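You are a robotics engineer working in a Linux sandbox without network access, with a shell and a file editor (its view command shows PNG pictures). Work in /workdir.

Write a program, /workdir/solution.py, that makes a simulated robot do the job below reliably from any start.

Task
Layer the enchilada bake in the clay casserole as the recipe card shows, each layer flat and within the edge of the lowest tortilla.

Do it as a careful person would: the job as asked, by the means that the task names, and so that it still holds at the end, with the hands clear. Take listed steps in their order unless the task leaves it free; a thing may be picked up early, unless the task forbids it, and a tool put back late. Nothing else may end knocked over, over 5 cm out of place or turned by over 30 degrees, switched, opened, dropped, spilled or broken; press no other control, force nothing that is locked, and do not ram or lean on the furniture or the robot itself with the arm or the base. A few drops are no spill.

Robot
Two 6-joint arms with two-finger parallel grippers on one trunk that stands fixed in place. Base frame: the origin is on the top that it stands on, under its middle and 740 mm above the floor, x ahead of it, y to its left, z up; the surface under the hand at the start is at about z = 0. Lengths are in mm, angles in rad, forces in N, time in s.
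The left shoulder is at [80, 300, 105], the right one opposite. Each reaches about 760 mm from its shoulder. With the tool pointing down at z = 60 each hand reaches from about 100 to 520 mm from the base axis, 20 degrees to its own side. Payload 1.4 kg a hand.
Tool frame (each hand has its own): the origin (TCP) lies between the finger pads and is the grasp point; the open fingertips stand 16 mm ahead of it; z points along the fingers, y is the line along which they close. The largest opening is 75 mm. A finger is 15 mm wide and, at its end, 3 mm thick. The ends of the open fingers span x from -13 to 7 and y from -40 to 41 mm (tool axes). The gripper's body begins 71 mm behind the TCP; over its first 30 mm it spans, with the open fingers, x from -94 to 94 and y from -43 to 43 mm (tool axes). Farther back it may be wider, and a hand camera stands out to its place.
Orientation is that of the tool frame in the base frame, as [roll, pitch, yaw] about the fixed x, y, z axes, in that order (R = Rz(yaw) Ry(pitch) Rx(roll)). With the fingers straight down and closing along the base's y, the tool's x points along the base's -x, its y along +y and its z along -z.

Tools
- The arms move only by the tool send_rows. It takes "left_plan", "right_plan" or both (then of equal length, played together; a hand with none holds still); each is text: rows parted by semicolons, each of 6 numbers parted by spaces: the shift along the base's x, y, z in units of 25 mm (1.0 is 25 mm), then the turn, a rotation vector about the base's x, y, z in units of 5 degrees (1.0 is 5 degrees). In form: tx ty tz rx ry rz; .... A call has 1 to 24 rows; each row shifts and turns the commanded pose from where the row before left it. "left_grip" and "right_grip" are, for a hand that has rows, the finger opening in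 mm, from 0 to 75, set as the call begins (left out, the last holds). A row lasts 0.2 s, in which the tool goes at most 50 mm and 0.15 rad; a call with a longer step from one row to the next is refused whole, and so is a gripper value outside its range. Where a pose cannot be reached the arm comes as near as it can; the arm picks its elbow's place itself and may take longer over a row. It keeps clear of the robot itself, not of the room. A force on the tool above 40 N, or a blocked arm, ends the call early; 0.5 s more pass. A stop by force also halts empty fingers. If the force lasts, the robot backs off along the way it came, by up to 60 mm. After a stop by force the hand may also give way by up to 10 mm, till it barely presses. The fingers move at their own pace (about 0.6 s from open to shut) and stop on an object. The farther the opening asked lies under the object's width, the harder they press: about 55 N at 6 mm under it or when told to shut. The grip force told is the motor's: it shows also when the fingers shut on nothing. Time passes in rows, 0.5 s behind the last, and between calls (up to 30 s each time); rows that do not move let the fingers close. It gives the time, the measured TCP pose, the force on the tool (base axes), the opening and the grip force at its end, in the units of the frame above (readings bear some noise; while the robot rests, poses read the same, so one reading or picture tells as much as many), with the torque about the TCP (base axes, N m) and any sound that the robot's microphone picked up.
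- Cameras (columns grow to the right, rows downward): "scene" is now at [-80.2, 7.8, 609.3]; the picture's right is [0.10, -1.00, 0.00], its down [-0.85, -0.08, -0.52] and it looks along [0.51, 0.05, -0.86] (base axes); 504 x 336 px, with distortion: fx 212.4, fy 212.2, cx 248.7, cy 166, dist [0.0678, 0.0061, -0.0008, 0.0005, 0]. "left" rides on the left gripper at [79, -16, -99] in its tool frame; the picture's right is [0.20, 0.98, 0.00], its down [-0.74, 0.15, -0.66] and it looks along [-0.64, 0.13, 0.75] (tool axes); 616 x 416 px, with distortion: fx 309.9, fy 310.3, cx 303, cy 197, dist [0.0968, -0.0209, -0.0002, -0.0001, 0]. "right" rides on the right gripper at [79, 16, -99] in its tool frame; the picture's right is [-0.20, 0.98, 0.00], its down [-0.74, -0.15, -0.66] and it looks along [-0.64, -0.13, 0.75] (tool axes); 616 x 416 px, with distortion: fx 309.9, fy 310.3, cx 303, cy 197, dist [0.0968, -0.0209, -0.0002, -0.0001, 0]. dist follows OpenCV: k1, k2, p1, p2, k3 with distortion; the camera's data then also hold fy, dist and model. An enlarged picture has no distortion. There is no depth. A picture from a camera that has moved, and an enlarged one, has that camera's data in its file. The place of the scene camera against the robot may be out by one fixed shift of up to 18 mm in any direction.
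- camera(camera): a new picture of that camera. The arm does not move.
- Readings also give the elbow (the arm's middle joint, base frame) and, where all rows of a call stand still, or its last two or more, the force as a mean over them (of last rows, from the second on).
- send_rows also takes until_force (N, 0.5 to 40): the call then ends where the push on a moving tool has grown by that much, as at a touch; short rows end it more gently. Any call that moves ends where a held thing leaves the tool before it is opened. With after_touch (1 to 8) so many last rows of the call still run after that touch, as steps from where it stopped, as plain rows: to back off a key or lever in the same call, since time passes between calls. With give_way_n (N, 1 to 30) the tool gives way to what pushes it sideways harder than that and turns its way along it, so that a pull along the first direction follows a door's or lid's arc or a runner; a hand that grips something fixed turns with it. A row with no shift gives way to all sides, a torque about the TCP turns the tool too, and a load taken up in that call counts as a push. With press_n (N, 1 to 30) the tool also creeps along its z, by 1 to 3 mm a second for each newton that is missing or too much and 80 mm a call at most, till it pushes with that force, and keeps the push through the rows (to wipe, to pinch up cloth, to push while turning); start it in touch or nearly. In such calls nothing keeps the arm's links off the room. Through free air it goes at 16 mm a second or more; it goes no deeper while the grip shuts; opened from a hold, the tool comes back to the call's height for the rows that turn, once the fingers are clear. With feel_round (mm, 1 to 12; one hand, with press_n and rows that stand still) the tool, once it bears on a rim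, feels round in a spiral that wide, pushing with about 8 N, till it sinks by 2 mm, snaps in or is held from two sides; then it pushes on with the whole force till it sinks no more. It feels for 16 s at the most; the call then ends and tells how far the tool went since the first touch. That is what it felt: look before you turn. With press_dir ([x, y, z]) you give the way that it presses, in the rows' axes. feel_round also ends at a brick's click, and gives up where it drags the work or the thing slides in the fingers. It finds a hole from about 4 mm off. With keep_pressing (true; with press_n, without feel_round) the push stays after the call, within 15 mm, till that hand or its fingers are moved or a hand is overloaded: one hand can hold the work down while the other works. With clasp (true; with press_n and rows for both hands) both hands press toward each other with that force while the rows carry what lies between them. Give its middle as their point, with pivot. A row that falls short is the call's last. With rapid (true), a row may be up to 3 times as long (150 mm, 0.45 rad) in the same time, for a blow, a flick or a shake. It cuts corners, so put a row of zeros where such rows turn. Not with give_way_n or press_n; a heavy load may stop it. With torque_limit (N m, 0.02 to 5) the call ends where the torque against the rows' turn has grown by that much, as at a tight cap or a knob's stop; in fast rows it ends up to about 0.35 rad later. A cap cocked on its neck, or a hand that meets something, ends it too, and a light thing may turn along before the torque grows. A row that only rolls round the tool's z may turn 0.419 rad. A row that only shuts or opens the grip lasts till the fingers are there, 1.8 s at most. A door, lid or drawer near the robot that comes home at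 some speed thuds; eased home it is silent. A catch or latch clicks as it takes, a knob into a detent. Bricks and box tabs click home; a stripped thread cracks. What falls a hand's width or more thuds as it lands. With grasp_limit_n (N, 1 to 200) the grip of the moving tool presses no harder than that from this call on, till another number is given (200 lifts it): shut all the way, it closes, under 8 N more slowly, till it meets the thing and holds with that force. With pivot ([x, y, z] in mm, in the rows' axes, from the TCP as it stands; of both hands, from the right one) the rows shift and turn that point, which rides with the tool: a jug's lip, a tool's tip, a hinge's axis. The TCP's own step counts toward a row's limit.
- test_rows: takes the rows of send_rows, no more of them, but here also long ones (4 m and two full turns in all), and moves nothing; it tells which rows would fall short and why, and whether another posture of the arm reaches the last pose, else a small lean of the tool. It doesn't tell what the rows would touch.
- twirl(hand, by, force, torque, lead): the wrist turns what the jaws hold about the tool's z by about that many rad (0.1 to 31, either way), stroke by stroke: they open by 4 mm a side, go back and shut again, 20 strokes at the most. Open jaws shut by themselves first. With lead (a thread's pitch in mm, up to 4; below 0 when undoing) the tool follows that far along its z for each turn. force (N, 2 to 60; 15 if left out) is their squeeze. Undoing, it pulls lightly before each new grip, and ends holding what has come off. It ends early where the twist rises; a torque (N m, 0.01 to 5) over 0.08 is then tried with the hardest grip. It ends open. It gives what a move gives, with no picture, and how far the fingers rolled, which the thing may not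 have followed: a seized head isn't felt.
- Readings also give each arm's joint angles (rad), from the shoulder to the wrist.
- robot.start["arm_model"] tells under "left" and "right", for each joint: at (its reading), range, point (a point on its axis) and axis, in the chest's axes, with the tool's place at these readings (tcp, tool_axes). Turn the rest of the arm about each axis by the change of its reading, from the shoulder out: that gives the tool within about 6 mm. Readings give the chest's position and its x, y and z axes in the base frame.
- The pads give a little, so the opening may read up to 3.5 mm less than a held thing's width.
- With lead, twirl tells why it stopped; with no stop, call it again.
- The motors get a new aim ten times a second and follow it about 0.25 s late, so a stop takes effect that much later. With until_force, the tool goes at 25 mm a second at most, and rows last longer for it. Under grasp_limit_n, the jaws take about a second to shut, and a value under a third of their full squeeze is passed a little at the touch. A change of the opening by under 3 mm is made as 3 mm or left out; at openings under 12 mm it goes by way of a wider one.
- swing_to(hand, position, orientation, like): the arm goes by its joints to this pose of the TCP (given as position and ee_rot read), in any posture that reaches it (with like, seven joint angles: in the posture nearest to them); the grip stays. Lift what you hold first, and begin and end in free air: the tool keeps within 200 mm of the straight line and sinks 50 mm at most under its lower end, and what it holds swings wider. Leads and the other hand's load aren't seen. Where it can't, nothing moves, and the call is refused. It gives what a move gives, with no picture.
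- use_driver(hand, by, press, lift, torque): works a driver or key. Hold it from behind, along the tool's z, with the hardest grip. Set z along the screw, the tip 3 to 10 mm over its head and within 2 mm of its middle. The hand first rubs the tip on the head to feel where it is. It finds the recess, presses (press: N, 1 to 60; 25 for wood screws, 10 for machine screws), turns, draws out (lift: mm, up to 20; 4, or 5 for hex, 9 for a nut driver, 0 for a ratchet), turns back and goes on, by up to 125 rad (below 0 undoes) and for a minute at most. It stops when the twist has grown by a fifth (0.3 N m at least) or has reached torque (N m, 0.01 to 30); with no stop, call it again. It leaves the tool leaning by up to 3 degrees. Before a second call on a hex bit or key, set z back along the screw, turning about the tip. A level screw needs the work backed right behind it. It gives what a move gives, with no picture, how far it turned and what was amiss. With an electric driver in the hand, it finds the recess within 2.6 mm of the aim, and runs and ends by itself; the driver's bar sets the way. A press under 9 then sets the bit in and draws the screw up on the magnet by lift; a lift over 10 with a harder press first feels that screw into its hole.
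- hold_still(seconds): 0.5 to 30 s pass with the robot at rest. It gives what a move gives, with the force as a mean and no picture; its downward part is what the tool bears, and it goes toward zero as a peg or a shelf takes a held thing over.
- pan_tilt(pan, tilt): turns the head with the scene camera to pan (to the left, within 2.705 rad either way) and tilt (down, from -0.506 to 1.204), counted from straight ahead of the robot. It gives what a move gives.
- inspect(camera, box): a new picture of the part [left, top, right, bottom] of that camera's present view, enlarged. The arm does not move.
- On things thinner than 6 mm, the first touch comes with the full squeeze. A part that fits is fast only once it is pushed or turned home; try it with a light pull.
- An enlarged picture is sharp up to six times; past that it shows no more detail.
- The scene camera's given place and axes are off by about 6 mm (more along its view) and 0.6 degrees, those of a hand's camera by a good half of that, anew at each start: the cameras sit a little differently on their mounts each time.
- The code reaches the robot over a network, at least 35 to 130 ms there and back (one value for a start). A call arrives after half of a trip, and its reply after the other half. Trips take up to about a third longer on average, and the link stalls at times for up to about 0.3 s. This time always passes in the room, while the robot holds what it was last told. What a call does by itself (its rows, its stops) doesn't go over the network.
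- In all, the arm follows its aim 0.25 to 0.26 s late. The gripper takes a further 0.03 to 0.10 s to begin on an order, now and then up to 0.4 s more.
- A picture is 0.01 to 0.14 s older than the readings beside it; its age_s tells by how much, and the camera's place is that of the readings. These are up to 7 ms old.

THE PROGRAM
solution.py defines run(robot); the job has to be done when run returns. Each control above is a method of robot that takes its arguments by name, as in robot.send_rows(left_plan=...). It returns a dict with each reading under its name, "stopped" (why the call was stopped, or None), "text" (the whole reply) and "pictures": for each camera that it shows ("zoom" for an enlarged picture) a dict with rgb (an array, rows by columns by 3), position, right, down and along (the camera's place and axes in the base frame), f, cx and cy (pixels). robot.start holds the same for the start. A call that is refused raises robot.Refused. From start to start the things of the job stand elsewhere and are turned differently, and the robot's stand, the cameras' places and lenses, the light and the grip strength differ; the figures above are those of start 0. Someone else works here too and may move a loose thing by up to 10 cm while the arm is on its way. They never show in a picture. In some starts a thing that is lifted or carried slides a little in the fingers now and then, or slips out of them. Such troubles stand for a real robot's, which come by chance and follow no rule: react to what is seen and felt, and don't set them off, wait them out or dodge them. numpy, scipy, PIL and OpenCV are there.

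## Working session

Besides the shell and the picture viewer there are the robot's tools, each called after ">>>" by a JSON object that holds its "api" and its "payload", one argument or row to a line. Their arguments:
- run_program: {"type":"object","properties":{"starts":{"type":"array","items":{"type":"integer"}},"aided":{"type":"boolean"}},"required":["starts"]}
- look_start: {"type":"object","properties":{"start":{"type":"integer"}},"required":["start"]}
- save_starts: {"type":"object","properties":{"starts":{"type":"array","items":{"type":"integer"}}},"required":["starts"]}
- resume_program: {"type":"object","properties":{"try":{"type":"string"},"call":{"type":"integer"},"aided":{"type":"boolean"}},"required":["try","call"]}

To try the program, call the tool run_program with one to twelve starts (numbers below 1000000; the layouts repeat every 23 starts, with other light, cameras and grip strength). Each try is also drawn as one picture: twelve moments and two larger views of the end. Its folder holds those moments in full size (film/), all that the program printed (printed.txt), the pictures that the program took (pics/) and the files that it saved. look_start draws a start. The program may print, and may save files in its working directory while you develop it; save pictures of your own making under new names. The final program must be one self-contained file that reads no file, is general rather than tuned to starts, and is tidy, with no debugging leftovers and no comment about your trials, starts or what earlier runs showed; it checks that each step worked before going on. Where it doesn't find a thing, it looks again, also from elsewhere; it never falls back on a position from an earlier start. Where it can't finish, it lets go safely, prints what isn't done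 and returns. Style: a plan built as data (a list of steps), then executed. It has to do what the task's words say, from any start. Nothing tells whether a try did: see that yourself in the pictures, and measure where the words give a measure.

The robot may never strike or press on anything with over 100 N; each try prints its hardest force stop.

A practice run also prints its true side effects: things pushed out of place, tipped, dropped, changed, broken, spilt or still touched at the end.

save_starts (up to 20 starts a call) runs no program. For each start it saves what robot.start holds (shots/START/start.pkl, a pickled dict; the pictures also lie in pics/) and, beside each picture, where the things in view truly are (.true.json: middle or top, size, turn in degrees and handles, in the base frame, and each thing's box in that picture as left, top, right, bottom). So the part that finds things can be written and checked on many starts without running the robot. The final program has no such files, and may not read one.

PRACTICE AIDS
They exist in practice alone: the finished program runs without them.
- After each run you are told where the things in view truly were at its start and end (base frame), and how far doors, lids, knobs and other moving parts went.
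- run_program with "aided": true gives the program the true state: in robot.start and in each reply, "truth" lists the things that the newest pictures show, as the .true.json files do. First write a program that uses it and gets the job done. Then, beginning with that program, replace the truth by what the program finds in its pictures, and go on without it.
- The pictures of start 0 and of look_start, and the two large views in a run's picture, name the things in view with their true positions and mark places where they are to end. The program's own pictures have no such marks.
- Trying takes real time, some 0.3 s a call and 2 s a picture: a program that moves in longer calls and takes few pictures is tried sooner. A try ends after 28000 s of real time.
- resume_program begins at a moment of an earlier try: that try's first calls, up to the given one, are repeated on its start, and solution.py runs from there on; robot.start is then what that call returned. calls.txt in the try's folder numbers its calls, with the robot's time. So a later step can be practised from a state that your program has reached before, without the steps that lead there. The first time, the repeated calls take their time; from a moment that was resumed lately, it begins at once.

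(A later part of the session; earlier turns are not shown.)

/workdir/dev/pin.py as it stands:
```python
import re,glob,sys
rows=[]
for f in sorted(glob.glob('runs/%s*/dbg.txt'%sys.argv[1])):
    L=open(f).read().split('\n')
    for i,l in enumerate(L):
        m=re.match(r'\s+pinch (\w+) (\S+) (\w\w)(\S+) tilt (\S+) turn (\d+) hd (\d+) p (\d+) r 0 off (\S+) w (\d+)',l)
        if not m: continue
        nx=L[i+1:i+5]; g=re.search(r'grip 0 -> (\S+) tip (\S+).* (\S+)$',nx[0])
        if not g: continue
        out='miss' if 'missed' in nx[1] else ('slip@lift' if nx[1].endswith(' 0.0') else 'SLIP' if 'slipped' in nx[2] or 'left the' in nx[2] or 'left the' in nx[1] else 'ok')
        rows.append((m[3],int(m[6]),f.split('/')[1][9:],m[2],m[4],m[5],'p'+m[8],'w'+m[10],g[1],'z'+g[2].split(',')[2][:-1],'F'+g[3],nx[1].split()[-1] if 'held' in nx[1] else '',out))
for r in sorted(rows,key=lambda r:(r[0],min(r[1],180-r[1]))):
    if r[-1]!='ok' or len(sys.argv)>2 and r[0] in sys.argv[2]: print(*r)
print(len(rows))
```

>>> {"api": "run_program", "payload": {
  "starts": [25,21,30,9,26,14,15,31,11,16,20,22],
  "aided": true
}}

```text
start 25: the program ran to its end; ended at 896 s after 562 calls; force stops 0; side effects: none; picture: runs/020_start25/film.png
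truly, at the start (base frame, mm): sauced tortilla middle [237.0, 381.0, 19.0], its own corners [[286.0, 332.0, 18.0], [286.0, 429.0, 19.0], [188.0, 430.0, 19.0], [189.0, 332.0, 19.0]], 100% lying open; sauced tortilla middle [237.0, 547.0, 19.0], its own corners [[304.0, 530.0, 19.0], [254.0, 613.0, 19.0], [170.0, 564.0, 19.0], [221.0, 479.0, 19.0]], 100% lying open; sauced tortilla middle [385.0, 464.0, 19.0], its own corners [[452.0, 484.0, 19.0], [366.0, 529.0, 19.0], [320.0, 444.0, 19.0], [406.0, 397.0, 19.0]], 100% lying open; cheese slice middle [248.0, -117.0, 19.0], its own corners [[291.0, -153.0, 19.0], [284.0, -75.0, 19.0], [205.0, -81.0, 19.0], [212.0, -160.0, 19.0]], 100% lying open; cheese slice middle [259.0, -249.0, 19.0], its own corners [[313.0, -264.0, 19.0], [275.0, -196.0, 19.0], [205.0, -233.0, 19.0], [243.0, -303.0, 19.0]], 100% lying open; cheese slice middle [270.0, -380.0, 19.0], its own corners [[327.0, -372.0, 19.0], [263.0, -326.0, 19.0], [216.0, -388.0, 19.0], [278.0, -436.0, 19.0]], 100% lying open; mushroom slice middle [424.0, -320.0, 13.0], turned -73.0 degrees; mushroom slice middle [463.0, 76.0, 5.0], turned -72.0 degrees; mushroom slice middle [682.0, -308.0, 5.0], turned -97.0 degrees; onion slice middle [569.0, -408.0, 5.0], turned -52.0 degrees; onion slice middle [477.0, -427.0, 5.0], turned -39.0 degrees; onion slice middle [477.0, -123.0, 13.0], turned -175.0 degrees; jalapeno ring middle [620.0, -206.0, 5.0], turned 156.0 degrees; jalapeno ring middle [489.0, -54.0, 5.0], turned 111.0 degrees; jalapeno ring middle [697.0, -238.0, 5.0], turned -71.0 degrees; clay casserole middle [305.0, 124.0, 22.0], turned 8.0 degrees
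truly, at the end (base frame, mm): sauced tortilla middle [310.0, 127.0, 32.0], its own corners [[316.0, 191.0, 19.0], [245.0, 136.0, 22.0], [301.0, 59.0, 31.0], [378.0, 119.0, 34.0]], 100% lying open; sauced tortilla middle [309.0, 119.0, 19.0], its own corners [[362.0, 76.0, 12.0], [352.0, 170.0, 12.0], [256.0, 162.0, 21.0], [265.0, 65.0, 19.0]], 100% lying open; sauced tortilla middle [304.0, 117.0, 8.0], its own corners [[369.0, 92.0, 8.0], [328.0, 180.0, 8.0], [241.0, 141.0, 9.0], [279.0, 52.0, 8.0]], 100% lying open; cheese slice middle [311.0, 125.0, 37.0], its own corners [[348.0, 166.0, 35.0], [270.0, 162.0, 38.0], [273.0, 83.0, 39.0], [353.0, 87.0, 36.0]], 100% lying open; jalapeno ring middle [289.0, 152.0, 45.0], turned -148.0 degrees; jalapeno ring middle [291.0, 95.0, 45.0], turned 166.0 degrees; jalapeno ring middle [343.0, 123.0, 45.0], turned 15.0 degrees; clay casserole middle [305.0, 124.0, 22.0], turned 8.0 degrees; square slatted rack middle [312.0, 464.0, 9.0], turned -90.0 degrees; long slatted rack middle [259.0, -249.0, 9.0], turned -85.0 degrees; filling board middle [471.0, -219.0, 4.0], turned -90.0 degrees
layer 3, mushroom slice 1 of 3: the fingers missed the mushroom slice
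layer 6, onion slice 1 of 3: stopped in row 3 (right hand): the held thing left the tool; the commanded pose is now the measured one
The bake is layered.

start 21: the program ran to its end; ended at 834 s after 523 calls; force stops 0; side effects: none; picture: runs/020_start21/film.png
truly, at the start (base frame, mm): sauced tortilla middle [228.0, 367.0, 19.0], its own corners [[272.0, 314.0, 18.0], [281.0, 411.0, 19.0], [184.0, 421.0, 19.0], [175.0, 323.0, 19.0]], 100% lying open; sauced tortilla middle [244.0, 532.0, 19.0], its own corners [[309.0, 510.0, 19.0], [267.0, 597.0, 19.0], [179.0, 556.0, 19.0], [221.0, 467.0, 19.0]], 100% lying open; sauced tortilla middle [383.0, 436.0, 19.0], its own corners [[452.0, 450.0, 19.0], [370.0, 502.0, 19.0], [317.0, 422.0, 19.0], [397.0, 367.0, 19.0]], 100% lying open; cheese slice middle [252.0, -102.0, 19.0], its own corners [[289.0, -143.0, 19.0], [293.0, -64.0, 19.0], [214.0, -61.0, 19.0], [210.0, -140.0, 19.0]], 100% lying open; cheese slice middle [246.0, -234.0, 19.0], its own corners [[297.0, -256.0, 19.0], [268.0, -183.0, 19.0], [194.0, -211.0, 19.0], [223.0, -286.0, 19.0]], 100% lying open; cheese slice middle [240.0, -366.0, 19.0], its own corners [[297.0, -365.0, 19.0], [239.0, -311.0, 19.0], [185.0, -366.0, 19.0], [240.0, -423.0, 19.0]], 100% lying open; mushroom slice middle [640.0, -195.0, 5.0], turned 178.0 degrees; mushroom slice middle [512.0, -325.0, 13.0], turned 76.0 degrees; mushroom slice middle [399.0, -347.0, 11.0], turned 21.0 degrees; onion slice middle [474.0, 43.0, 5.0], turned 121.0 degrees; onion slice middle [439.0, -39.0, 5.0], turned -127.0 degrees; jalapeno ring middle [651.0, -321.0, 5.0], turned -174.0 degrees; jalapeno ring middle [617.0, -138.0, 5.0], turned -49.0 degrees; jalapeno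 ring middle [470.0, -205.0, 13.0], turned 152.0 degrees; clay casserole middle [295.0, 123.0, 22.0], turned -99.0 degrees; filling board middle [471.0, -219.0, 4.0], turned -90.0 degrees
truly, at the end (base frame, mm): sauced tortilla middle [296.0, 126.0, 31.0], its own corners [[298.0, 192.0, 24.0], [231.0, 128.0, 22.0], [292.0, 59.0, 22.0], [365.0, 123.0, 33.0]], 100% lying open; sauced tortilla middle [297.0, 122.0, 19.0], its own corners [[339.0, 71.0, 10.0], [349.0, 164.0, 15.0], [252.0, 175.0, 21.0], [243.0, 77.0, 17.0]], 100% lying open; sauced tortilla middle [297.0, 123.0, 8.0], its own corners [[366.0, 113.0, 8.0], [306.0, 190.0, 8.0], [230.0, 132.0, 11.0], [288.0, 54.0, 8.0]], 100% lying open; cheese slice middle [298.0, 125.0, 37.0], its own corners [[266.0, 79.0, 39.0], [343.0, 94.0, 34.0], [329.0, 170.0, 32.0], [251.0, 157.0, 36.0]], 100% lying open; jalapeno ring middle [331.0, 131.0, 45.0], turned -119.0 degrees; jalapeno ring middle [281.0, 156.0, 45.0], turned -75.0 degrees; jalapeno ring middle [279.0, 97.0, 45.0], turned -163.0 degrees; clay casserole middle [295.0, 123.0, 22.0], turned -99.0 degrees; square slatted rack middle [310.0, 443.0, 9.0], turned -96.0 degrees; long slatted rack middle [245.0, -234.0, 9.0], turned -93.0 degrees; filling board middle [471.0, -215.0, 4.0], turned -90.0 degrees
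The bake is layered.

start 30: the program ran to its end; ended at 824 s after 505 calls; force stops 0; side effects: none; picture: runs/020_start30/film.png
truly, at the start (base frame, mm): sauced tortilla middle [287.0, 370.0, 19.0], its own corners [[333.0, 320.0, 18.0], [337.0, 417.0, 19.0], [240.0, 421.0, 19.0], [236.0, 323.0, 19.0]], 100% lying open; sauced tortilla middle [294.0, 536.0, 19.0], its own corners [[360.0, 517.0, 19.0], [313.0, 602.0, 19.0], [227.0, 556.0, 19.0], [274.0, 469.0, 19.0]], 100% lying open; sauced tortilla middle [438.0, 447.0, 19.0], its own corners [[506.0, 465.0, 19.0], [421.0, 513.0, 19.0], [372.0, 430.0, 19.0], [456.0, 379.0, 19.0]], 100% lying open; cheese slice middle [277.0, -101.0, 19.0], its own corners [[308.0, -147.0, 19.0], [322.0, -69.0, 19.0], [245.0, -55.0, 19.0], [230.0, -133.0, 19.0]], 100% lying open; cheese slice middle [253.0, -231.0, 19.0], its own corners [[301.0, -260.0, 19.0], [282.0, -183.0, 19.0], [205.0, -202.0, 19.0], [224.0, -279.0, 19.0]], 100% lying open; cheese slice middle [230.0, -361.0, 19.0], its own corners [[286.0, -368.0, 19.0], [237.0, -306.0, 19.0], [175.0, -354.0, 19.0], [223.0, -417.0, 19.0]], 100% lying open; mushroom slice middle [409.0, -328.0, 13.0], turned 93.0 degrees; mushroom slice middle [473.0, -11.0, 5.0], turned -142.0 degrees; mushroom slice middle [486.0, -230.0, 13.0], turned -35.0 degrees; onion slice middle [467.0, 117.0, 5.0], turned -111.0 degrees; onion slice middle [554.0, -164.0, 13.0], turned 167.0 degrees; onion slice middle [695.0, -259.0, 5.0], turned 71.0 degrees; jalapeno ring middle [477.0, -389.0, 5.0], turned 115.0 degrees; jalapeno ring middle [635.0, -268.0, 5.0], turned 15.0 degrees; jalapeno ring middle [702.0, -115.0, 5.0], turned -49.0 degrees; clay casserole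 middle [279.0, 139.0, 22.0], turned 177.0 degrees
truly, at the end (base frame, mm): sauced tortilla middle [289.0, 134.0, 32.0], its own corners [[289.0, 68.0, 23.0], [357.0, 135.0, 30.0], [288.0, 202.0, 30.0], [222.0, 133.0, 24.0]], 100% lying open; sauced tortilla middle [283.0, 133.0, 8.0], its own corners [[327.0, 80.0, 8.0], [336.0, 176.0, 8.0], [240.0, 186.0, 9.0], [229.0, 89.0, 8.0]], 100% lying open; sauced tortilla middle [289.0, 133.0, 19.0], its own corners [[356.0, 116.0, 15.0], [306.0, 197.0, 13.0], [224.0, 150.0, 16.0], [271.0, 66.0, 17.0]], 100% lying open; cheese slice middle [287.0, 141.0, 37.0], its own corners [[254.0, 95.0, 39.0], [332.0, 108.0, 36.0], [320.0, 185.0, 34.0], [242.0, 174.0, 37.0]], 100% lying open; jalapeno ring middle [270.0, 107.0, 45.0], turned -175.0 degrees; jalapeno ring middle [265.0, 165.0, 45.0], turned 77.0 degrees; jalapeno ring middle [321.0, 138.0, 45.0], turned 36.0 degrees; clay casserole middle [279.0, 139.0, 22.0], turned 177.0 degrees; long slatted rack middle [253.0, -231.0, 9.0], turned -100.0 degrees; square slatted rack middle [367.0, 450.0, 9.0], turned -93.0 degrees; filling board middle [471.0, -218.0, 4.0], turned -90.0 degrees
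layer 8, cheese slice 1 of 1: stopped in row 15 (right hand): the arm was blocked; the commanded pose is now the measured one
The bake is layered.

start 9: the program ran to its end; ended at 813 s after 504 calls; force stops 0; side effects: none; picture: runs/020_start9/film.png
truly, at the start (base frame, mm): sauced tortilla middle [276.0, 382.0, 19.0], its own corners [[326.0, 334.0, 18.0], [324.0, 431.0, 19.0], [226.0, 430.0, 19.0], [228.0, 332.0, 19.0]], 100% lying open; sauced tortilla middle [273.0, 548.0, 19.0], its own corners [[339.0, 533.0, 19.0], [288.0, 614.0, 19.0], [205.0, 563.0, 19.0], [257.0, 480.0, 19.0]], 100% lying open; sauced tortilla middle [422.0, 468.0, 19.0], its own corners [[489.0, 490.0, 19.0], [401.0, 533.0, 19.0], [358.0, 447.0, 19.0], [444.0, 401.0, 19.0]], 100% lying open; cheese slice middle [293.0, -78.0, 19.0], its own corners [[333.0, -117.0, 19.0], [331.0, -38.0, 19.0], [252.0, -39.0, 19.0], [254.0, -119.0, 19.0]], 100% lying open; cheese slice middle [295.0, -210.0, 19.0], its own corners [[348.0, -229.0, 19.0], [314.0, -158.0, 19.0], [242.0, -191.0, 19.0], [276.0, -264.0, 19.0]], 100% lying open; cheese slice middle [298.0, -342.0, 19.0], its own corners [[354.0, -338.0, 19.0], [294.0, -287.0, 19.0], [243.0, -346.0, 19.0], [302.0, -399.0, 19.0]], 100% lying open; mushroom slice middle [694.0, -117.0, 5.0], turned 120.0 degrees; mushroom slice middle [491.0, -308.0, 13.0], turned 123.0 degrees; mushroom slice middle [526.0, -138.0, 13.0], turned 141.0 degrees; onion slice middle [481.0, -400.0, 5.0], turned -124.0 degrees; onion slice middle [468.0, 43.0, 5.0], turned 27.0 degrees; onion slice middle [629.0, -289.0, 5.0], turned 53.0 degrees; jalapeno ring middle [422.0, -425.0, 5.0], turned -76.0 degrees; jalapeno ring middle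 [446.0, -42.0, 5.0], turned 36.0 degrees; jalapeno ring middle [530.0, -208.0, 13.0], turned 36.0 degrees; clay casserole middle [310.0, 129.0, 22.0], turned -92.0 degrees
truly, at the end (base frame, mm): sauced tortilla middle [319.0, 122.0, 33.0], its own corners [[315.0, 54.0, 29.0], [387.0, 120.0, 29.0], [322.0, 190.0, 31.0], [251.0, 125.0, 29.0]], 100% lying open; sauced tortilla middle [314.0, 123.0, 8.0], its own corners [[356.0, 69.0, 8.0], [367.0, 165.0, 8.0], [271.0, 177.0, 10.0], [259.0, 80.0, 8.0]], 100% lying open; sauced tortilla middle [312.0, 121.0, 19.0], its own corners [[378.0, 98.0, 19.0], [335.0, 184.0, 15.0], [250.0, 144.0, 13.0], [289.0, 56.0, 17.0]], 100% lying open; cheese slice middle [319.0, 126.0, 38.0], its own corners [[344.0, 177.0, 33.0], [270.0, 151.0, 38.0], [295.0, 77.0, 39.0], [370.0, 101.0, 36.0]], 100% lying open; jalapeno ring middle [295.0, 96.0, 45.0], turned 74.0 degrees; jalapeno ring middle [296.0, 151.0, 45.0], turned 61.0 degrees; jalapeno ring middle [345.0, 121.0, 45.0], turned 80.0 degrees; clay casserole middle [310.0, 129.0, 22.0], turned -92.0 degrees; square slatted rack middle [350.0, 467.0, 9.0], turned -89.0 degrees; long slatted rack middle [296.0, -210.0, 9.0], turned -89.0 degrees; filling board middle [471.0, -219.0, 4.0], turned -90.0 degrees
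layer 6, onion slice 2 of 3: the onion slice has been moved
The bake is layered.

start 26: the program ran to its end; ended at 897 s after 534 calls; force stops 0; side effects: none; picture: runs/020_start26/film.png
truly, at the start (base frame, mm): sauced tortilla middle [245.0, 19.0, 19.0], its own corners [[301.0, -21.0, 18.0], [284.0, 75.0, 19.0], [188.0, 59.0, 19.0], [205.0, -38.0, 19.0]], 100% lying open; sauced tortilla middle [217.0, 182.0, 19.0], its own corners [[285.0, 177.0, 19.0], [222.0, 250.0, 19.0], [148.0, 187.0, 19.0], [212.0, 113.0, 19.0]], 100% lying open; sauced tortilla middle [377.0, 125.0, 19.0], its own corners [[439.0, 157.0, 19.0], [346.0, 186.0, 19.0], [316.0, 95.0, 19.0], [408.0, 63.0, 19.0]], 100% lying open; cheese slice middle [155.0, -436.0, 19.0], its own corners [[185.0, -483.0, 19.0], [202.0, -406.0, 19.0], [125.0, -389.0, 19.0], [108.0, -467.0, 19.0]], 100% lying open; cheese slice middle [127.0, -565.0, 19.0], its own corners [[174.0, -596.0, 19.0], [157.0, -519.0, 19.0], [80.0, -534.0, 19.0], [96.0, -613.0, 19.0]], 100% lying open; cheese slice middle [99.0, -694.0, 19.0], its own corners [[155.0, -703.0, 19.0], [108.0, -640.0, 19.0], [45.0, -685.0, 19.0], [90.0, -750.0, 19.0]], 100% lying open; mushroom slice middle [422.0, -748.0, 5.0], turned -170.0 degrees; mushroom slice middle [611.0, -557.0, 5.0], turned -108.0 degrees; mushroom slice middle [487.0, -560.0, 13.0], turned -158.0 degrees; onion slice middle [467.0, -618.0, 13.0], turned -9.0 degrees; onion slice middle [304.0, -752.0, 5.0], turned -101.0 degrees; onion slice middle [362.0, -583.0, 13.0], turned -33.0 degrees; jalapeno ring middle [423.0, -372.0, 5.0], turned 113.0 degrees; jalapeno ring middle [496.0, -675.0, 13.0], turned -140.0 degrees; clay casserole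 middle [252.0, -216.0, 22.0], turned -92.0 degrees; long slatted rack middle [127.0, -565.0, 9.0], turned -102.0 degrees
truly, at the end (base frame, mm): sauced tortilla middle [254.0, -215.0, 8.0], its own corners [[314.0, -248.0, 8.0], [286.0, -155.0, 8.0], [193.0, -182.0, 8.0], [221.0, -276.0, 10.0]], 100% lying open; sauced tortilla middle [260.0, -218.0, 31.0], its own corners [[247.0, -278.0, 13.0], [326.0, -232.0, 30.0], [273.0, -151.0, 34.0], [192.0, -205.0, 30.0]], 100% lying open; sauced tortilla middle [257.0, -215.0, 19.0], its own corners [[308.0, -262.0, 18.0], [302.0, -166.0, 15.0], [208.0, -169.0, 19.0], [209.0, -265.0, 14.0]], 100% lying open; cheese slice middle [257.0, -211.0, 37.0], its own corners [[300.0, -175.0, 36.0], [222.0, -168.0, 36.0], [214.0, -247.0, 38.0], [293.0, -254.0, 37.0]], 100% lying open; cheese slice middle [260.0, -212.0, 24.0], its own corners [[285.0, -161.0, 24.0], [210.0, -187.0, 23.0], [235.0, -261.0, 22.0], [310.0, -237.0, 24.0]], 100% lying open; onion slice middle [261.0, -179.0, 30.0], turned 6.0 degrees; onion slice middle [281.0, -231.0, 30.0], turned 1.0 degrees; jalapeno ring middle [281.0, -231.0, 45.0], turned 113.0 degrees; jalapeno ring middle [226.0, -229.0, 45.0], turned -112.0 degrees; jalapeno ring middle [259.0, -179.0, 45.0], turned -40.0 degrees; clay casserole middle [252.0, -216.0, 22.0], turned -92.0 degrees; long slatted rack middle [128.0, -567.0, 9.0], turned -102.0 degrees; filling board middle [421.0, -569.0, 4.0], turned -90.0 degrees; square slatted rack middle [306.0, 116.0, 9.0], turned -80.0 degrees
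layer 3, mushroom slice 1 of 3: the mushroom slice is not where it was
layer 9, jalapeno ring 2 of 3: the jalapeno ring has been moved
layer 9, jalapeno ring 3 of 3: the jalapeno ring has been moved
The bake is layered.

start 14: the program ran to its end; ended at 816 s after 496 calls; force stops 0; side effects: none; picture: runs/020_start14/film.png
truly, at the start (base frame, mm): sauced tortilla middle [255.0, 273.0, 19.0], its own corners [[313.0, 236.0, 18.0], [291.0, 331.0, 19.0], [196.0, 310.0, 19.0], [218.0, 214.0, 19.0]], 100% lying open; sauced tortilla middle [218.0, 435.0, 19.0], its own corners [[286.0, 433.0, 19.0], [219.0, 503.0, 19.0], [148.0, 436.0, 19.0], [216.0, 365.0, 19.0]], 100% lying open; sauced tortilla middle [380.0, 387.0, 19.0], its own corners [[441.0, 422.0, 19.0], [346.0, 446.0, 19.0], [321.0, 353.0, 19.0], [415.0, 326.0, 19.0]], 100% lying open; cheese slice middle [265.0, -181.0, 19.0], its own corners [[299.0, -225.0, 19.0], [309.0, -146.0, 19.0], [230.0, -136.0, 19.0], [221.0, -215.0, 19.0]], 100% lying open; cheese slice middle [249.0, -312.0, 19.0], its own corners [[298.0, -338.0, 19.0], [275.0, -263.0, 19.0], [199.0, -285.0, 19.0], [223.0, -362.0, 19.0]], 100% lying open; cheese slice middle [233.0, -443.0, 19.0], its own corners [[290.0, -447.0, 19.0], [237.0, -388.0, 19.0], [178.0, -439.0, 19.0], [230.0, -499.0, 19.0]], 100% lying open; mushroom slice middle [461.0, -73.0, 5.0], turned -21.0 degrees; mushroom slice middle [427.0, -499.0, 5.0], turned 76.0 degrees; mushroom slice middle [543.0, -261.0, 13.0], turned -20.0 degrees; onion slice middle [620.0, -205.0, 5.0], turned -156.0 degrees; onion slice middle [617.0, -372.0, 5.0], turned -24.0 degrees; onion slice middle [520.0, -485.0, 5.0], turned -62.0 degrees; jalapeno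 ring middle [447.0, -159.0, 5.0], turned -131.0 degrees; jalapeno ring middle [389.0, -145.0, 5.0], turned 121.0 degrees; jalapeno ring middle [507.0, -378.0, 13.0], turned -180.0 degrees; clay casserole middle [321.0, 26.0, 22.0], turned -90.0 degrees
truly, at the end (base frame, mm): sauced tortilla middle [322.0, 27.0, 32.0], its own corners [[323.0, 94.0, 30.0], [257.0, 28.0, 22.0], [320.0, -39.0, 20.0], [391.0, 26.0, 32.0]], 100% lying open; sauced tortilla middle [319.0, 29.0, 19.0], its own corners [[267.0, 72.0, 17.0], [276.0, -23.0, 20.0], [373.0, -14.0, 15.0], [362.0, 81.0, 9.0]], 100% lying open; sauced tortilla middle [319.0, 26.0, 8.0], its own corners [[382.0, -5.0, 8.0], [349.0, 87.0, 8.0], [258.0, 56.0, 10.0], [288.0, -37.0, 8.0]], 100% lying open; cheese slice middle [325.0, 30.0, 37.0], its own corners [[289.0, -13.0, 39.0], [367.0, -5.0, 33.0], [361.0, 73.0, 35.0], [281.0, 66.0, 38.0]], 100% lying open; jalapeno ring middle [352.0, 25.0, 45.0], turned -98.0 degrees; jalapeno ring middle [298.0, 4.0, 45.0], turned 139.0 degrees; jalapeno ring middle [309.0, 60.0, 45.0], turned -109.0 degrees; clay casserole middle [321.0, 26.0, 22.0], turned -90.0 degrees; square slatted rack middle [308.0, 370.0, 9.0], turned -77.0 degrees; long slatted rack middle [250.0, -312.0, 9.0], turned -97.0 degrees; filling board middle [471.0, -319.0, 4.0], turned -90.0 degrees
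The bake is layered.

start 15: the program ran to its end; ended at 875 s after 543 calls; force stops 0; side effects: none; picture: runs/020_start15/film.png
truly, at the start (base frame, mm): sauced tortilla middle [291.0, 350.0, 19.0], its own corners [[344.0, 307.0, 18.0], [333.0, 404.0, 19.0], [236.0, 393.0, 19.0], [248.0, 296.0, 19.0]], 100% lying open; sauced tortilla middle [271.0, 515.0, 19.0], its own corners [[339.0, 506.0, 19.0], [280.0, 582.0, 19.0], [203.0, 524.0, 19.0], [262.0, 446.0, 19.0]], 100% lying open; sauced tortilla middle [428.0, 449.0, 19.0], its own corners [[492.0, 478.0, 19.0], [401.0, 512.0, 19.0], [366.0, 422.0, 19.0], [456.0, 385.0, 19.0]], 100% lying open; cheese slice middle [273.0, -87.0, 19.0], its own corners [[310.0, -129.0, 19.0], [315.0, -50.0, 19.0], [236.0, -45.0, 19.0], [231.0, -125.0, 19.0]], 100% lying open; cheese slice middle [266.0, -219.0, 19.0], its own corners [[317.0, -242.0, 19.0], [289.0, -169.0, 19.0], [215.0, -196.0, 19.0], [243.0, -271.0, 19.0]], 100% lying open; cheese slice middle [259.0, -351.0, 19.0], its own corners [[315.0, -351.0, 19.0], [259.0, -296.0, 19.0], [203.0, -351.0, 19.0], [258.0, -408.0, 19.0]], 100% lying open; mushroom slice middle [478.0, 160.0, 5.0], turned -42.0 degrees; mushroom slice middle [474.0, -118.0, 10.0], turned -20.0 degrees; mushroom slice middle [678.0, -298.0, 5.0], turned 70.0 degrees; onion slice middle [439.0, -330.0, 13.0], turned 7.0 degrees; onion slice middle [633.0, -234.0, 5.0], turned 89.0 degrees; onion slice middle [450.0, -384.0, 9.0], turned 123.0 degrees; jalapeno ring middle [437.0, -212.0, 13.0], turned 97.0 degrees; jalapeno ring middle [541.0, -277.0, 13.0], turned 12.0 degrees; clay casserole middle [325.0, 127.0, 22.0], turned -93.0 degrees; filling board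 middle [471.0, -247.0, 4.0], turned -89.0 degrees
truly, at the end (base frame, mm): sauced tortilla middle [331.0, 121.0, 32.0], its own corners [[330.0, 57.0, 18.0], [399.0, 122.0, 34.0], [329.0, 190.0, 35.0], [264.0, 120.0, 24.0]], 100% lying open; sauced tortilla middle [323.0, 119.0, 8.0], its own corners [[367.0, 67.0, 8.0], [375.0, 163.0, 8.0], [279.0, 172.0, 10.0], [270.0, 75.0, 8.0]], 100% lying open; sauced tortilla middle [328.0, 124.0, 19.0], its own corners [[396.0, 107.0, 19.0], [345.0, 189.0, 12.0], [264.0, 141.0, 15.0], [311.0, 57.0, 17.0]], 100% lying open; cheese slice middle [328.0, 126.0, 23.0], its own corners [[293.0, 83.0, 24.0], [371.0, 92.0, 22.0], [363.0, 170.0, 20.0], [284.0, 161.0, 24.0]], 100% lying open; cheese slice middle [328.0, 125.0, 38.0], its own corners [[294.0, 80.0, 39.0], [372.0, 92.0, 36.0], [361.0, 169.0, 36.0], [283.0, 159.0, 38.0]], 100% lying open; onion slice middle [314.0, 162.0, 30.0], turned -138.0 degrees; jalapeno ring middle [311.0, 99.0, 45.0], turned 141.0 degrees; jalapeno ring middle [310.0, 158.0, 45.0], turned 68.0 degrees; jalapeno ring middle [359.0, 125.0, 45.0], turned 70.0 degrees; clay casserole middle [325.0, 127.0, 22.0], turned -93.0 degrees; square slatted rack middle [356.0, 441.0, 9.0], turned -84.0 degrees; long slatted rack middle [267.0, -219.0, 9.0], turned -93.0 degrees; filling board middle [471.0, -247.0, 4.0], turned -89.0 degrees
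layer 3, mushroom slice 1 of 3: stopped in row 14 (right hand): the held thing left the tool; the commanded pose is now the measured one
layer 3, mushroom slice 2 of 3: the mushroom slice is not where it was
layer 3, mushroom slice 2 of 3: the left camera can't get a view
layer 3, mushroom slice 3 of 3: the mushroom slice is not where it was
The bake is layered.

start 31: the program ran to its end; ended at 1200 s after 673 calls; force stops 0; side effects: none; picture: runs/020_start31/film.png
truly, at the start (base frame, mm): sauced tortilla middle [271.0, 275.0, 19.0], its own corners [[316.0, 224.0, 18.0], [323.0, 321.0, 19.0], [225.0, 328.0, 19.0], [219.0, 230.0, 19.0]], 100% lying open; sauced tortilla middle [282.0, 441.0, 19.0], its own corners [[348.0, 420.0, 19.0], [303.0, 506.0, 19.0], [216.0, 462.0, 19.0], [261.0, 375.0, 19.0]], 100% lying open; sauced tortilla middle [424.0, 348.0, 19.0], its own corners [[492.0, 364.0, 19.0], [409.0, 414.0, 19.0], [358.0, 333.0, 19.0], [440.0, 280.0, 19.0]], 100% lying open; cheese slice middle [278.0, -163.0, 19.0], its own corners [[314.0, -205.0, 19.0], [320.0, -127.0, 19.0], [241.0, -121.0, 19.0], [235.0, -200.0, 19.0]], 100% lying open; cheese slice middle [268.0, -295.0, 19.0], its own corners [[319.0, -318.0, 19.0], [292.0, -245.0, 19.0], [217.0, -271.0, 19.0], [244.0, -346.0, 19.0]], 100% lying open; cheese slice middle [259.0, -426.0, 19.0], its own corners [[316.0, -427.0, 19.0], [260.0, -371.0, 19.0], [204.0, -425.0, 19.0], [258.0, -483.0, 19.0]], 100% lying open; mushroom slice middle [416.0, -196.0, 12.0], turned 31.0 degrees; mushroom slice middle [421.0, -133.0, 5.0], turned 75.0 degrees; onion slice middle [635.0, -268.0, 5.0], turned -114.0 degrees; onion slice middle [417.0, -419.0, 13.0], turned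 112.0 degrees; onion slice middle [564.0, -304.0, 11.0], turned -142.0 degrees; jalapeno ring middle [624.0, -424.0, 5.0], turned 122.0 degrees; jalapeno ring middle [494.0, -301.0, 13.0], turned -13.0 degrees; jalapeno ring middle [453.0, -500.0, 5.0], turned -6.0 degrees; clay casserole middle [343.0, 31.0, 22.0], turned -91.0 degrees; square slatted rack middle [350.0, 353.0, 9.0], turned -94.0 degrees
truly, at the end (base frame, mm): sauced tortilla middle [350.0, 25.0, 31.0], its own corners [[325.0, -36.0, 21.0], [413.0, 4.0, 24.0], [373.0, 88.0, 27.0], [288.0, 48.0, 28.0]], 100% lying open; sauced tortilla middle [346.0, 26.0, 19.0], its own corners [[382.0, -31.0, 9.0], [404.0, 61.0, 18.0], [310.0, 84.0, 23.0], [288.0, -11.0, 16.0]], 100% lying open; sauced tortilla middle [344.0, 29.0, 8.0], its own corners [[407.0, -1.0, 8.0], [373.0, 90.0, 8.0], [283.0, 58.0, 9.0], [314.0, -34.0, 8.0]], 100% lying open; cheese slice middle [269.0, -294.0, 19.0], its own corners [[320.0, -318.0, 19.0], [293.0, -244.0, 19.0], [218.0, -270.0, 19.0], [245.0, -346.0, 19.0]], 100% lying open; cheese slice middle [347.0, 30.0, 23.0], its own corners [[377.0, 78.0, 21.0], [300.0, 60.0, 22.0], [318.0, -16.0, 24.0], [395.0, 0.0, 22.0]], 100% lying open; jalapeno ring middle [624.0, -424.0, 5.0], turned 122.0 degrees; jalapeno ring middle [494.0, -301.0, 13.0], turned -13.0 degrees; jalapeno ring middle [453.0, -500.0, 5.0], turned -6.0 degrees; clay casserole middle [343.0, 31.0, 22.0], turned -91.0 degrees; long slatted rack middle [269.0, -294.0, 9.0], turned -94.0 degrees; square slatted rack middle [351.0, 353.0, 9.0], turned -94.0 degrees; filling board middle [471.0, -319.0, 4.0], turned -90.0 degrees
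layer 6, onion slice 3 of 3: the onion slice is not where it was
layer 6, onion slice 3 of 3: no onion slice is to be seen
layer 6, onion slice 3 of 3: no onion slice is to be seen
layer 6, onion slice 3 of 3: stopped in row 4 (right hand): the held thing left the tool; the commanded pose is now the measured one

start 11: the program ran to its end; ended at 890 s after 542 calls; force stops 0; side effects: none; picture: runs/020_start11/film.png
truly, at the start (base frame, mm): sauced tortilla middle [284.0, 378.0, 19.0], its own corners [[342.0, 341.0, 18.0], [321.0, 436.0, 19.0], [226.0, 416.0, 19.0], [247.0, 320.0, 19.0]], 100% lying open; sauced tortilla middle [248.0, 540.0, 19.0], its own corners [[317.0, 539.0, 19.0], [250.0, 609.0, 19.0], [179.0, 542.0, 19.0], [246.0, 471.0, 19.0]], 100% lying open; sauced tortilla middle [411.0, 491.0, 19.0], its own corners [[471.0, 526.0, 19.0], [377.0, 551.0, 19.0], [351.0, 458.0, 19.0], [445.0, 431.0, 19.0]], 100% lying open; cheese slice middle [238.0, -241.0, 19.0], its own corners [[293.0, -250.0, 19.0], [247.0, -186.0, 19.0], [183.0, -231.0, 19.0], [229.0, -296.0, 19.0]], 100% lying open; cheese slice middle [265.0, -370.0, 19.0], its own corners [[320.0, -355.0, 19.0], [251.0, -316.0, 19.0], [211.0, -384.0, 19.0], [279.0, -425.0, 19.0]], 100% lying open; mushroom slice middle [419.0, -55.0, 5.0], turned 179.0 degrees; mushroom slice middle [496.0, 27.0, 5.0], turned 101.0 degrees; onion slice middle [439.0, -298.0, 13.0], turned 144.0 degrees; onion slice middle [572.0, -278.0, 9.0], turned -149.0 degrees; onion slice middle [472.0, -400.0, 5.0], turned -111.0 degrees; jalapeno ring middle [486.0, 201.0, 5.0], turned 80.0 degrees; jalapeno ring middle [398.0, -160.0, 13.0], turned -125.0 degrees; jalapeno ring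 middle [546.0, -372.0, 5.0], turned 144.0 degrees; clay casserole middle [316.0, 133.0, 22.0], turned -85.0 degrees; filling board middle [471.0, -219.0, 4.0], turned -90.0 degrees; long slatted rack middle [238.0, -240.0, 9.0], turned -78.0 degrees
truly, at the end (base frame, mm): sauced tortilla middle [323.0, 125.0, 31.0], its own corners [[318.0, 60.0, 19.0], [392.0, 121.0, 30.0], [326.0, 192.0, 26.0], [256.0, 128.0, 27.0]], 100% lying open; sauced tortilla middle [319.0, 128.0, 8.0], its own corners [[370.0, 82.0, 8.0], [365.0, 179.0, 8.0], [268.0, 174.0, 11.0], [273.0, 76.0, 8.0]], 100% lying open; sauced tortilla middle [322.0, 125.0, 19.0], its own corners [[389.0, 106.0, 17.0], [340.0, 189.0, 14.0], [258.0, 144.0, 16.0], [303.0, 58.0, 17.0]], 100% lying open; cheese slice middle [326.0, 136.0, 37.0], its own corners [[287.0, 96.0, 40.0], [365.0, 97.0, 35.0], [365.0, 175.0, 31.0], [285.0, 175.0, 39.0]], 100% lying open; cheese slice middle [323.0, 134.0, 23.0], its own corners [[341.0, 187.0, 18.0], [271.0, 153.0, 23.0], [304.0, 82.0, 24.0], [376.0, 115.0, 24.0]], 100% lying open; onion slice middle [304.0, 159.0, 30.0], turned -42.0 degrees; jalapeno ring middle [350.0, 128.0, 45.0], turned 49.0 degrees; jalapeno ring middle [303.0, 101.0, 45.0], turned -85.0 degrees; jalapeno ring middle [302.0, 158.0, 45.0], turned -150.0 degrees; clay casserole middle [316.0, 133.0, 22.0], turned -85.0 degrees; square slatted rack middle [343.0, 478.0, 9.0], turned -77.0 degrees; long slatted rack middle [240.0, -242.0, 9.0], turned -78.0 degrees; filling board middle [471.0, -219.0, 4.0], turned -90.0 degrees
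layer 3, mushroom slice 3 of 3: the fingers missed the mushroom slice
The bake is layered.

start 16: the program ran to its end; ended at 1020 s after 604 calls; force stops 0; side effects: none; picture: runs/020_start16/film.png
truly, at the start (base frame, mm): sauced tortilla middle [274.0, 371.0, 19.0], its own corners [[331.0, 332.0, 18.0], [314.0, 428.0, 19.0], [218.0, 411.0, 19.0], [235.0, 315.0, 19.0]], 100% lying open; sauced tortilla middle [245.0, 535.0, 19.0], its own corners [[314.0, 530.0, 19.0], [250.0, 603.0, 19.0], [176.0, 540.0, 19.0], [241.0, 465.0, 19.0]], 100% lying open; sauced tortilla middle [406.0, 479.0, 19.0], its own corners [[468.0, 511.0, 19.0], [375.0, 539.0, 19.0], [345.0, 448.0, 19.0], [437.0, 417.0, 19.0]], 100% lying open; cheese slice middle [208.0, -84.0, 19.0], its own corners [[256.0, -112.0, 19.0], [236.0, -36.0, 19.0], [159.0, -56.0, 19.0], [180.0, -133.0, 19.0]], 100% lying open; cheese slice middle [242.0, -212.0, 19.0], its own corners [[297.0, -218.0, 19.0], [248.0, -157.0, 19.0], [186.0, -206.0, 19.0], [236.0, -268.0, 19.0]], 100% lying open; cheese slice middle [276.0, -339.0, 19.0], its own corners [[330.0, -322.0, 19.0], [259.0, -287.0, 19.0], [223.0, -356.0, 19.0], [293.0, -393.0, 19.0]], 100% lying open; mushroom slice middle [496.0, -158.0, 13.0], turned 30.0 degrees; mushroom slice middle [534.0, -398.0, 5.0], turned 23.0 degrees; mushroom slice middle [682.0, -184.0, 5.0], turned 61.0 degrees; onion slice middle [568.0, -161.0, 9.0], turned -121.0 degrees; onion slice middle [618.0, -336.0, 5.0], turned 143.0 degrees; onion slice middle [502.0, -15.0, 5.0], turned 133.0 degrees; jalapeno ring middle [433.0, -393.0, 5.0], turned -159.0 degrees; jalapeno ring middle [430.0, -41.0, 5.0], turned -66.0 degrees; jalapeno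 ring middle [395.0, -197.0, 13.0], turned 17.0 degrees; clay casserole middle [359.0, 134.0, 22.0], turned -95.0 degrees
truly, at the end (base frame, mm): sauced tortilla middle [362.0, 133.0, 33.0], its own corners [[363.0, 67.0, 23.0], [431.0, 136.0, 32.0], [360.0, 202.0, 33.0], [295.0, 131.0, 32.0]], 100% lying open; sauced tortilla middle [362.0, 129.0, 19.0], its own corners [[414.0, 87.0, 10.0], [405.0, 180.0, 12.0], [309.0, 173.0, 21.0], [317.0, 76.0, 18.0]], 100% lying open; sauced tortilla middle [359.0, 133.0, 8.0], its own corners [[426.0, 115.0, 8.0], [377.0, 199.0, 8.0], [293.0, 151.0, 9.0], [340.0, 66.0, 8.0]], 100% lying open; cheese slice middle [361.0, 136.0, 38.0], its own corners [[321.0, 97.0, 39.0], [400.0, 97.0, 34.0], [401.0, 175.0, 35.0], [322.0, 176.0, 45.0]], 100% lying open; cheese slice middle [358.0, 133.0, 23.0], its own corners [[381.0, 185.0, 22.0], [308.0, 156.0, 21.0], [336.0, 83.0, 25.0], [410.0, 111.0, 23.0]], 100% lying open; onion slice middle [347.0, 169.0, 30.0], turned -61.0 degrees; jalapeno ring middle [344.0, 166.0, 47.0], turned -35.0 degrees; jalapeno ring middle [338.0, 110.0, 45.0], turned 58.0 degrees; clay casserole middle [359.0, 134.0, 22.0], turned -95.0 degrees; square slatted rack middle [334.0, 466.0, 9.0], turned -80.0 degrees; long slatted rack middle [241.0, -212.0, 9.0], turned -75.0 degrees; filling board middle [470.0, -219.0, 4.0], turned -90.0 degrees
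layer 6, onion slice 2 of 3: the fingers missed the onion slice
layer 6, onion slice 3 of 3: the fingers missed the onion slice
The bake is layered.

start 20: the program ran to its end; ended at 788 s after 497 calls; force stops 0; side effects: bake mushroom broken; picture: runs/020_start20/film.png
truly, at the start (base frame, mm): sauced tortilla middle [276.0, 353.0, 19.0], its own corners [[322.0, 302.0, 18.0], [328.0, 399.0, 19.0], [231.0, 406.0, 19.0], [224.0, 308.0, 19.0]], 100% lying open; sauced tortilla middle [287.0, 519.0, 19.0], its own corners [[353.0, 498.0, 19.0], [308.0, 584.0, 19.0], [221.0, 540.0, 19.0], [266.0, 453.0, 19.0]], 100% lying open; sauced tortilla middle [429.0, 426.0, 19.0], its own corners [[498.0, 442.0, 19.0], [414.0, 493.0, 19.0], [363.0, 411.0, 19.0], [445.0, 358.0, 19.0]], 100% lying open; cheese slice middle [251.0, -90.0, 19.0], its own corners [[288.0, -132.0, 19.0], [293.0, -54.0, 19.0], [214.0, -48.0, 19.0], [209.0, -128.0, 19.0]], 100% lying open; cheese slice middle [243.0, -222.0, 19.0], its own corners [[294.0, -245.0, 19.0], [266.0, -172.0, 19.0], [192.0, -199.0, 19.0], [220.0, -274.0, 19.0]], 100% lying open; cheese slice middle [235.0, -354.0, 19.0], its own corners [[292.0, -354.0, 19.0], [236.0, -299.0, 19.0], [180.0, -354.0, 19.0], [235.0, -411.0, 19.0]], 100% lying open; mushroom slice middle [406.0, -413.0, 5.0], turned -74.0 degrees; mushroom slice middle [491.0, -354.0, 9.0], turned 18.0 degrees; mushroom slice middle [420.0, -201.0, 13.0], turned 21.0 degrees; onion slice middle [553.0, -150.0, 13.0], turned -27.0 degrees; onion slice middle [653.0, -195.0, 5.0], turned -105.0 degrees; jalapeno ring middle [481.0, 49.0, 5.0], turned 60.0 degrees; jalapeno ring middle [484.0, -130.0, 13.0], turned 154.0 degrees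; jalapeno ring middle [566.0, -401.0, 5.0], turned 110.0 degrees; clay casserole middle [310.0, 131.0, 22.0], turned -98.0 degrees; filling board middle [471.0, -219.0, 4.0], turned -90.0 degrees
truly, at the end (base frame, mm): sauced tortilla middle [312.0, 125.0, 31.0], its own corners [[301.0, 58.0, 31.0], [379.0, 114.0, 34.0], [321.0, 191.0, 23.0], [247.0, 137.0, 21.0]], 100% lying open; sauced tortilla middle [311.0, 126.0, 8.0], its own corners [[359.0, 76.0, 8.0], [361.0, 173.0, 8.0], [264.0, 176.0, 10.0], [261.0, 78.0, 8.0]], 100% lying open; sauced tortilla middle [313.0, 125.0, 19.0], its own corners [[380.0, 105.0, 16.0], [332.0, 188.0, 11.0], [249.0, 144.0, 15.0], [293.0, 58.0, 16.0]], 100% lying open; cheese slice middle [310.0, 128.0, 23.0], its own corners [[287.0, 77.0, 24.0], [360.0, 106.0, 23.0], [332.0, 179.0, 21.0], [258.0, 151.0, 22.0]], 100% lying open; cheese slice middle [313.0, 130.0, 37.0], its own corners [[287.0, 80.0, 39.0], [362.0, 105.0, 38.0], [337.0, 178.0, 31.0], [262.0, 156.0, 37.0]], 100% lying open; onion slice middle [298.0, 157.0, 30.0], turned -24.0 degrees; jalapeno ring middle [297.0, 156.0, 45.0], turned 37.0 degrees; jalapeno ring middle [345.0, 128.0, 45.0], turned -168.0 degrees; jalapeno ring middle [296.0, 101.0, 45.0], turned 173.0 degrees; clay casserole middle [310.0, 131.0, 22.0], turned -98.0 degrees; square slatted rack middle [357.0, 431.0, 9.0], turned -94.0 degrees; long slatted rack middle [243.0, -222.0, 9.0], turned -94.0 degrees; filling board middle [472.0, -219.0, 4.0], turned -90.0 degrees
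layer 9, jalapeno ring 1 of 3: the fingers missed the jalapeno ring
The bake is layered.

start 22: the program ran to its end; ended at 870 s after 549 calls; force stops 0; side effects: none; picture: runs/020_start22/film.png
truly, at the start (base frame, mm): sauced tortilla middle [243.0, 331.0, 19.0], its own corners [[295.0, 287.0, 18.0], [288.0, 383.0, 19.0], [191.0, 377.0, 19.0], [198.0, 279.0, 19.0]], 100% lying open; sauced tortilla middle [231.0, 497.0, 19.0], its own corners [[299.0, 485.0, 19.0], [243.0, 564.0, 19.0], [163.0, 509.0, 19.0], [219.0, 428.0, 19.0]], 100% lying open; sauced tortilla middle [385.0, 425.0, 19.0], its own corners [[450.0, 450.0, 19.0], [360.0, 488.0, 19.0], [322.0, 400.0, 19.0], [410.0, 360.0, 19.0]], 100% lying open; cheese slice middle [255.0, -78.0, 19.0], its own corners [[288.0, -124.0, 19.0], [300.0, -46.0, 19.0], [222.0, -33.0, 19.0], [210.0, -111.0, 19.0]], 100% lying open; cheese slice middle [234.0, -209.0, 19.0], its own corners [[282.0, -237.0, 19.0], [262.0, -161.0, 19.0], [186.0, -181.0, 19.0], [206.0, -258.0, 19.0]], 100% lying open; cheese slice middle [213.0, -339.0, 19.0], its own corners [[270.0, -345.0, 19.0], [219.0, -284.0, 19.0], [159.0, -333.0, 19.0], [207.0, -396.0, 19.0]], 100% lying open; mushroom slice middle [529.0, -398.0, 5.0], turned -121.0 degrees; mushroom slice middle [401.0, -321.0, 13.0], turned 30.0 degrees; mushroom slice middle [447.0, 57.0, 5.0], turned -92.0 degrees; onion slice middle [480.0, -176.0, 13.0], turned 49.0 degrees; onion slice middle [637.0, -159.0, 5.0], turned -179.0 degrees; onion slice middle [408.0, -113.0, 13.0], turned -101.0 degrees; jalapeno ring middle [461.0, -285.0, 13.0], turned -124.0 degrees; jalapeno ring middle [525.0, -279.0, 13.0], turned -113.0 degrees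; jalapeno ring middle [636.0, -245.0, 5.0], turned 33.0 degrees; clay casserole middle [295.0, 127.0, 22.0], turned -89.0 degrees
truly, at the end (base frame, mm): sauced tortilla middle [294.0, 123.0, 32.0], its own corners [[275.0, 188.0, 34.0], [232.0, 104.0, 20.0], [311.0, 60.0, 19.0], [361.0, 141.0, 33.0]], 100% lying open; sauced tortilla middle [296.0, 119.0, 19.0], its own corners [[338.0, 69.0, 9.0], [348.0, 161.0, 13.0], [252.0, 173.0, 23.0], [243.0, 76.0, 15.0]], 100% lying open; sauced tortilla middle [297.0, 127.0, 8.0], its own corners [[363.0, 105.0, 8.0], [318.0, 192.0, 8.0], [233.0, 148.0, 10.0], [275.0, 61.0, 8.0]], 100% lying open; cheese slice middle [299.0, 121.0, 37.0], its own corners [[266.0, 75.0, 40.0], [344.0, 90.0, 34.0], [330.0, 167.0, 37.0], [252.0, 154.0, 37.0]], 100% lying open; jalapeno ring middle [279.0, 97.0, 45.0], turned -59.0 degrees; jalapeno ring middle [279.0, 154.0, 45.0], turned -47.0 degrees; jalapeno ring middle [330.0, 130.0, 45.0], turned 71.0 degrees; clay casserole middle [295.0, 127.0, 22.0], turned -89.0 degrees; square slatted rack middle [312.0, 420.0, 9.0], turned -86.0 degrees; long slatted rack middle [235.0, -209.0, 9.0], turned -99.0 degrees; filling board middle [472.0, -220.0, 4.0], turned -90.0 degrees
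layer 3, mushroom slice 1 of 3: the mushroom slice has been moved
layer 3, mushroom slice 2 of 3: the mushroom slice has been moved
The bake is layered.
```

```bash
cd /workdir; python dev/pin.py 020 | cut -c1-170 | grep -v " OK" | head -30; python dev/pin.py 020 | wc -l; sed -n '/layer 3, mushroom slice 1/,/layer 4/p' runs/020_start20/dbg.txt | cut -c1-170
```

```text
ja 25 20 [482,-130,16] [-2,0,-2] [0,0] p72 w45 0.0 z8.8 F7.8  miss
mu 17 25 [422,-321,18] [-2,-1,0] [0,0] p72 w54 0.0 z10.0 F41.7  miss
mu 108 15 [675,-297,10] [-3,1,0] [0,0] p56 w56 31.9 z3.4 F4.4 31.9 SLIP
mu 84 11 [489,26,10] [-7,-1,0] [0,0] p72 w56 0.0 z2.1 F22.9  miss
on 154 31 [564,-304,17] [0,0,1] [-26,5] p76 w44 22.1 z13.8 F4.4 [] SLIP
on 121 25 [477,-426,10] [0,1,0] [0,0] p44 w58 20.7 z6.1 F4.8 [] SLIP
on 110 16 [565,-159,13] [-3,2,-1] [-25,4] p68 w60 0.0 z6.8 F5.8  miss
on 91 16 [562,-150,14] [-2,1,-1] [-32,3] p68 w62 0.0 z13.3 F33.8  miss
113
9
== layer 3, mushroom slice 1 of 3 t 184 cpu 16
   pinch right [419,-202,18] mu[-1,-1,0] tilt [0,0] turn 176 hd 20 p 72 r 0 off [-1.0,0.0,-7.2] w 53 clear [78]
   grip 0 -> 29.7 tip [418.3,-201.5,9.1] hd 20 p 72 F [1,0,3] 4.7
   held [-0.5,0.0,-8.8] 29.7
   grip 42 -> 41.8 tip [296.4,97.1,25.8] hd 66 p 72 F [1,0,2] 0.0
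== layer 3, mushroom slice 2 of 3 t 220 cpu 20
   card 0.73
   pinch right [491,-356,14] mu[0,-2,0] tilt [-15,1] turn 83 hd 275 p 84 r 0 off [-1.8,0.5,-7.7] w 56 clear [28]
   grip 0 -> 33.4 tip [491.5,-353.9,4.3] hd -85 p 84 F [4,-1,1] 3.7
   held [0.9,0.5,-8.1] 33.4
   grip 45 -> 45.3 tip [296.6,154.8,26.2] hd 66 p 69 F [-2,-1,2] 0.1
== layer 3, mushroom slice 3 of 3 t 259 cpu 23
   card 0.71
   pinch right [405,-412,10] mu[-1,1,0] tilt [0,0] turn 162 hd 270 p 56 r 0 off [5.5,-0.5,-5.9] w 54 clear [17]
   grip 0 -> 31.9 tip [404.3,-417.0,3.9] hd -90 p 56 F [1,2,3] 3.0
   held [4.9,-0.5,-6.5] 25.3
   grip 44 -> 44.0 tip [347.3,129.8,24.9] hd 60 p 56 F [-2,-3,0] 0.0
== check layer 3 t 327 cpu 31
   RESULT dish [2,-2] off [1.7,-3.8] h 21.0 [35,-2,16] tilt 0 [-14,25,16] tilt 0 [-13,-30,16] tilt 0
== layer 4, tortilla 1 of 1 t 332 cpu 31
```

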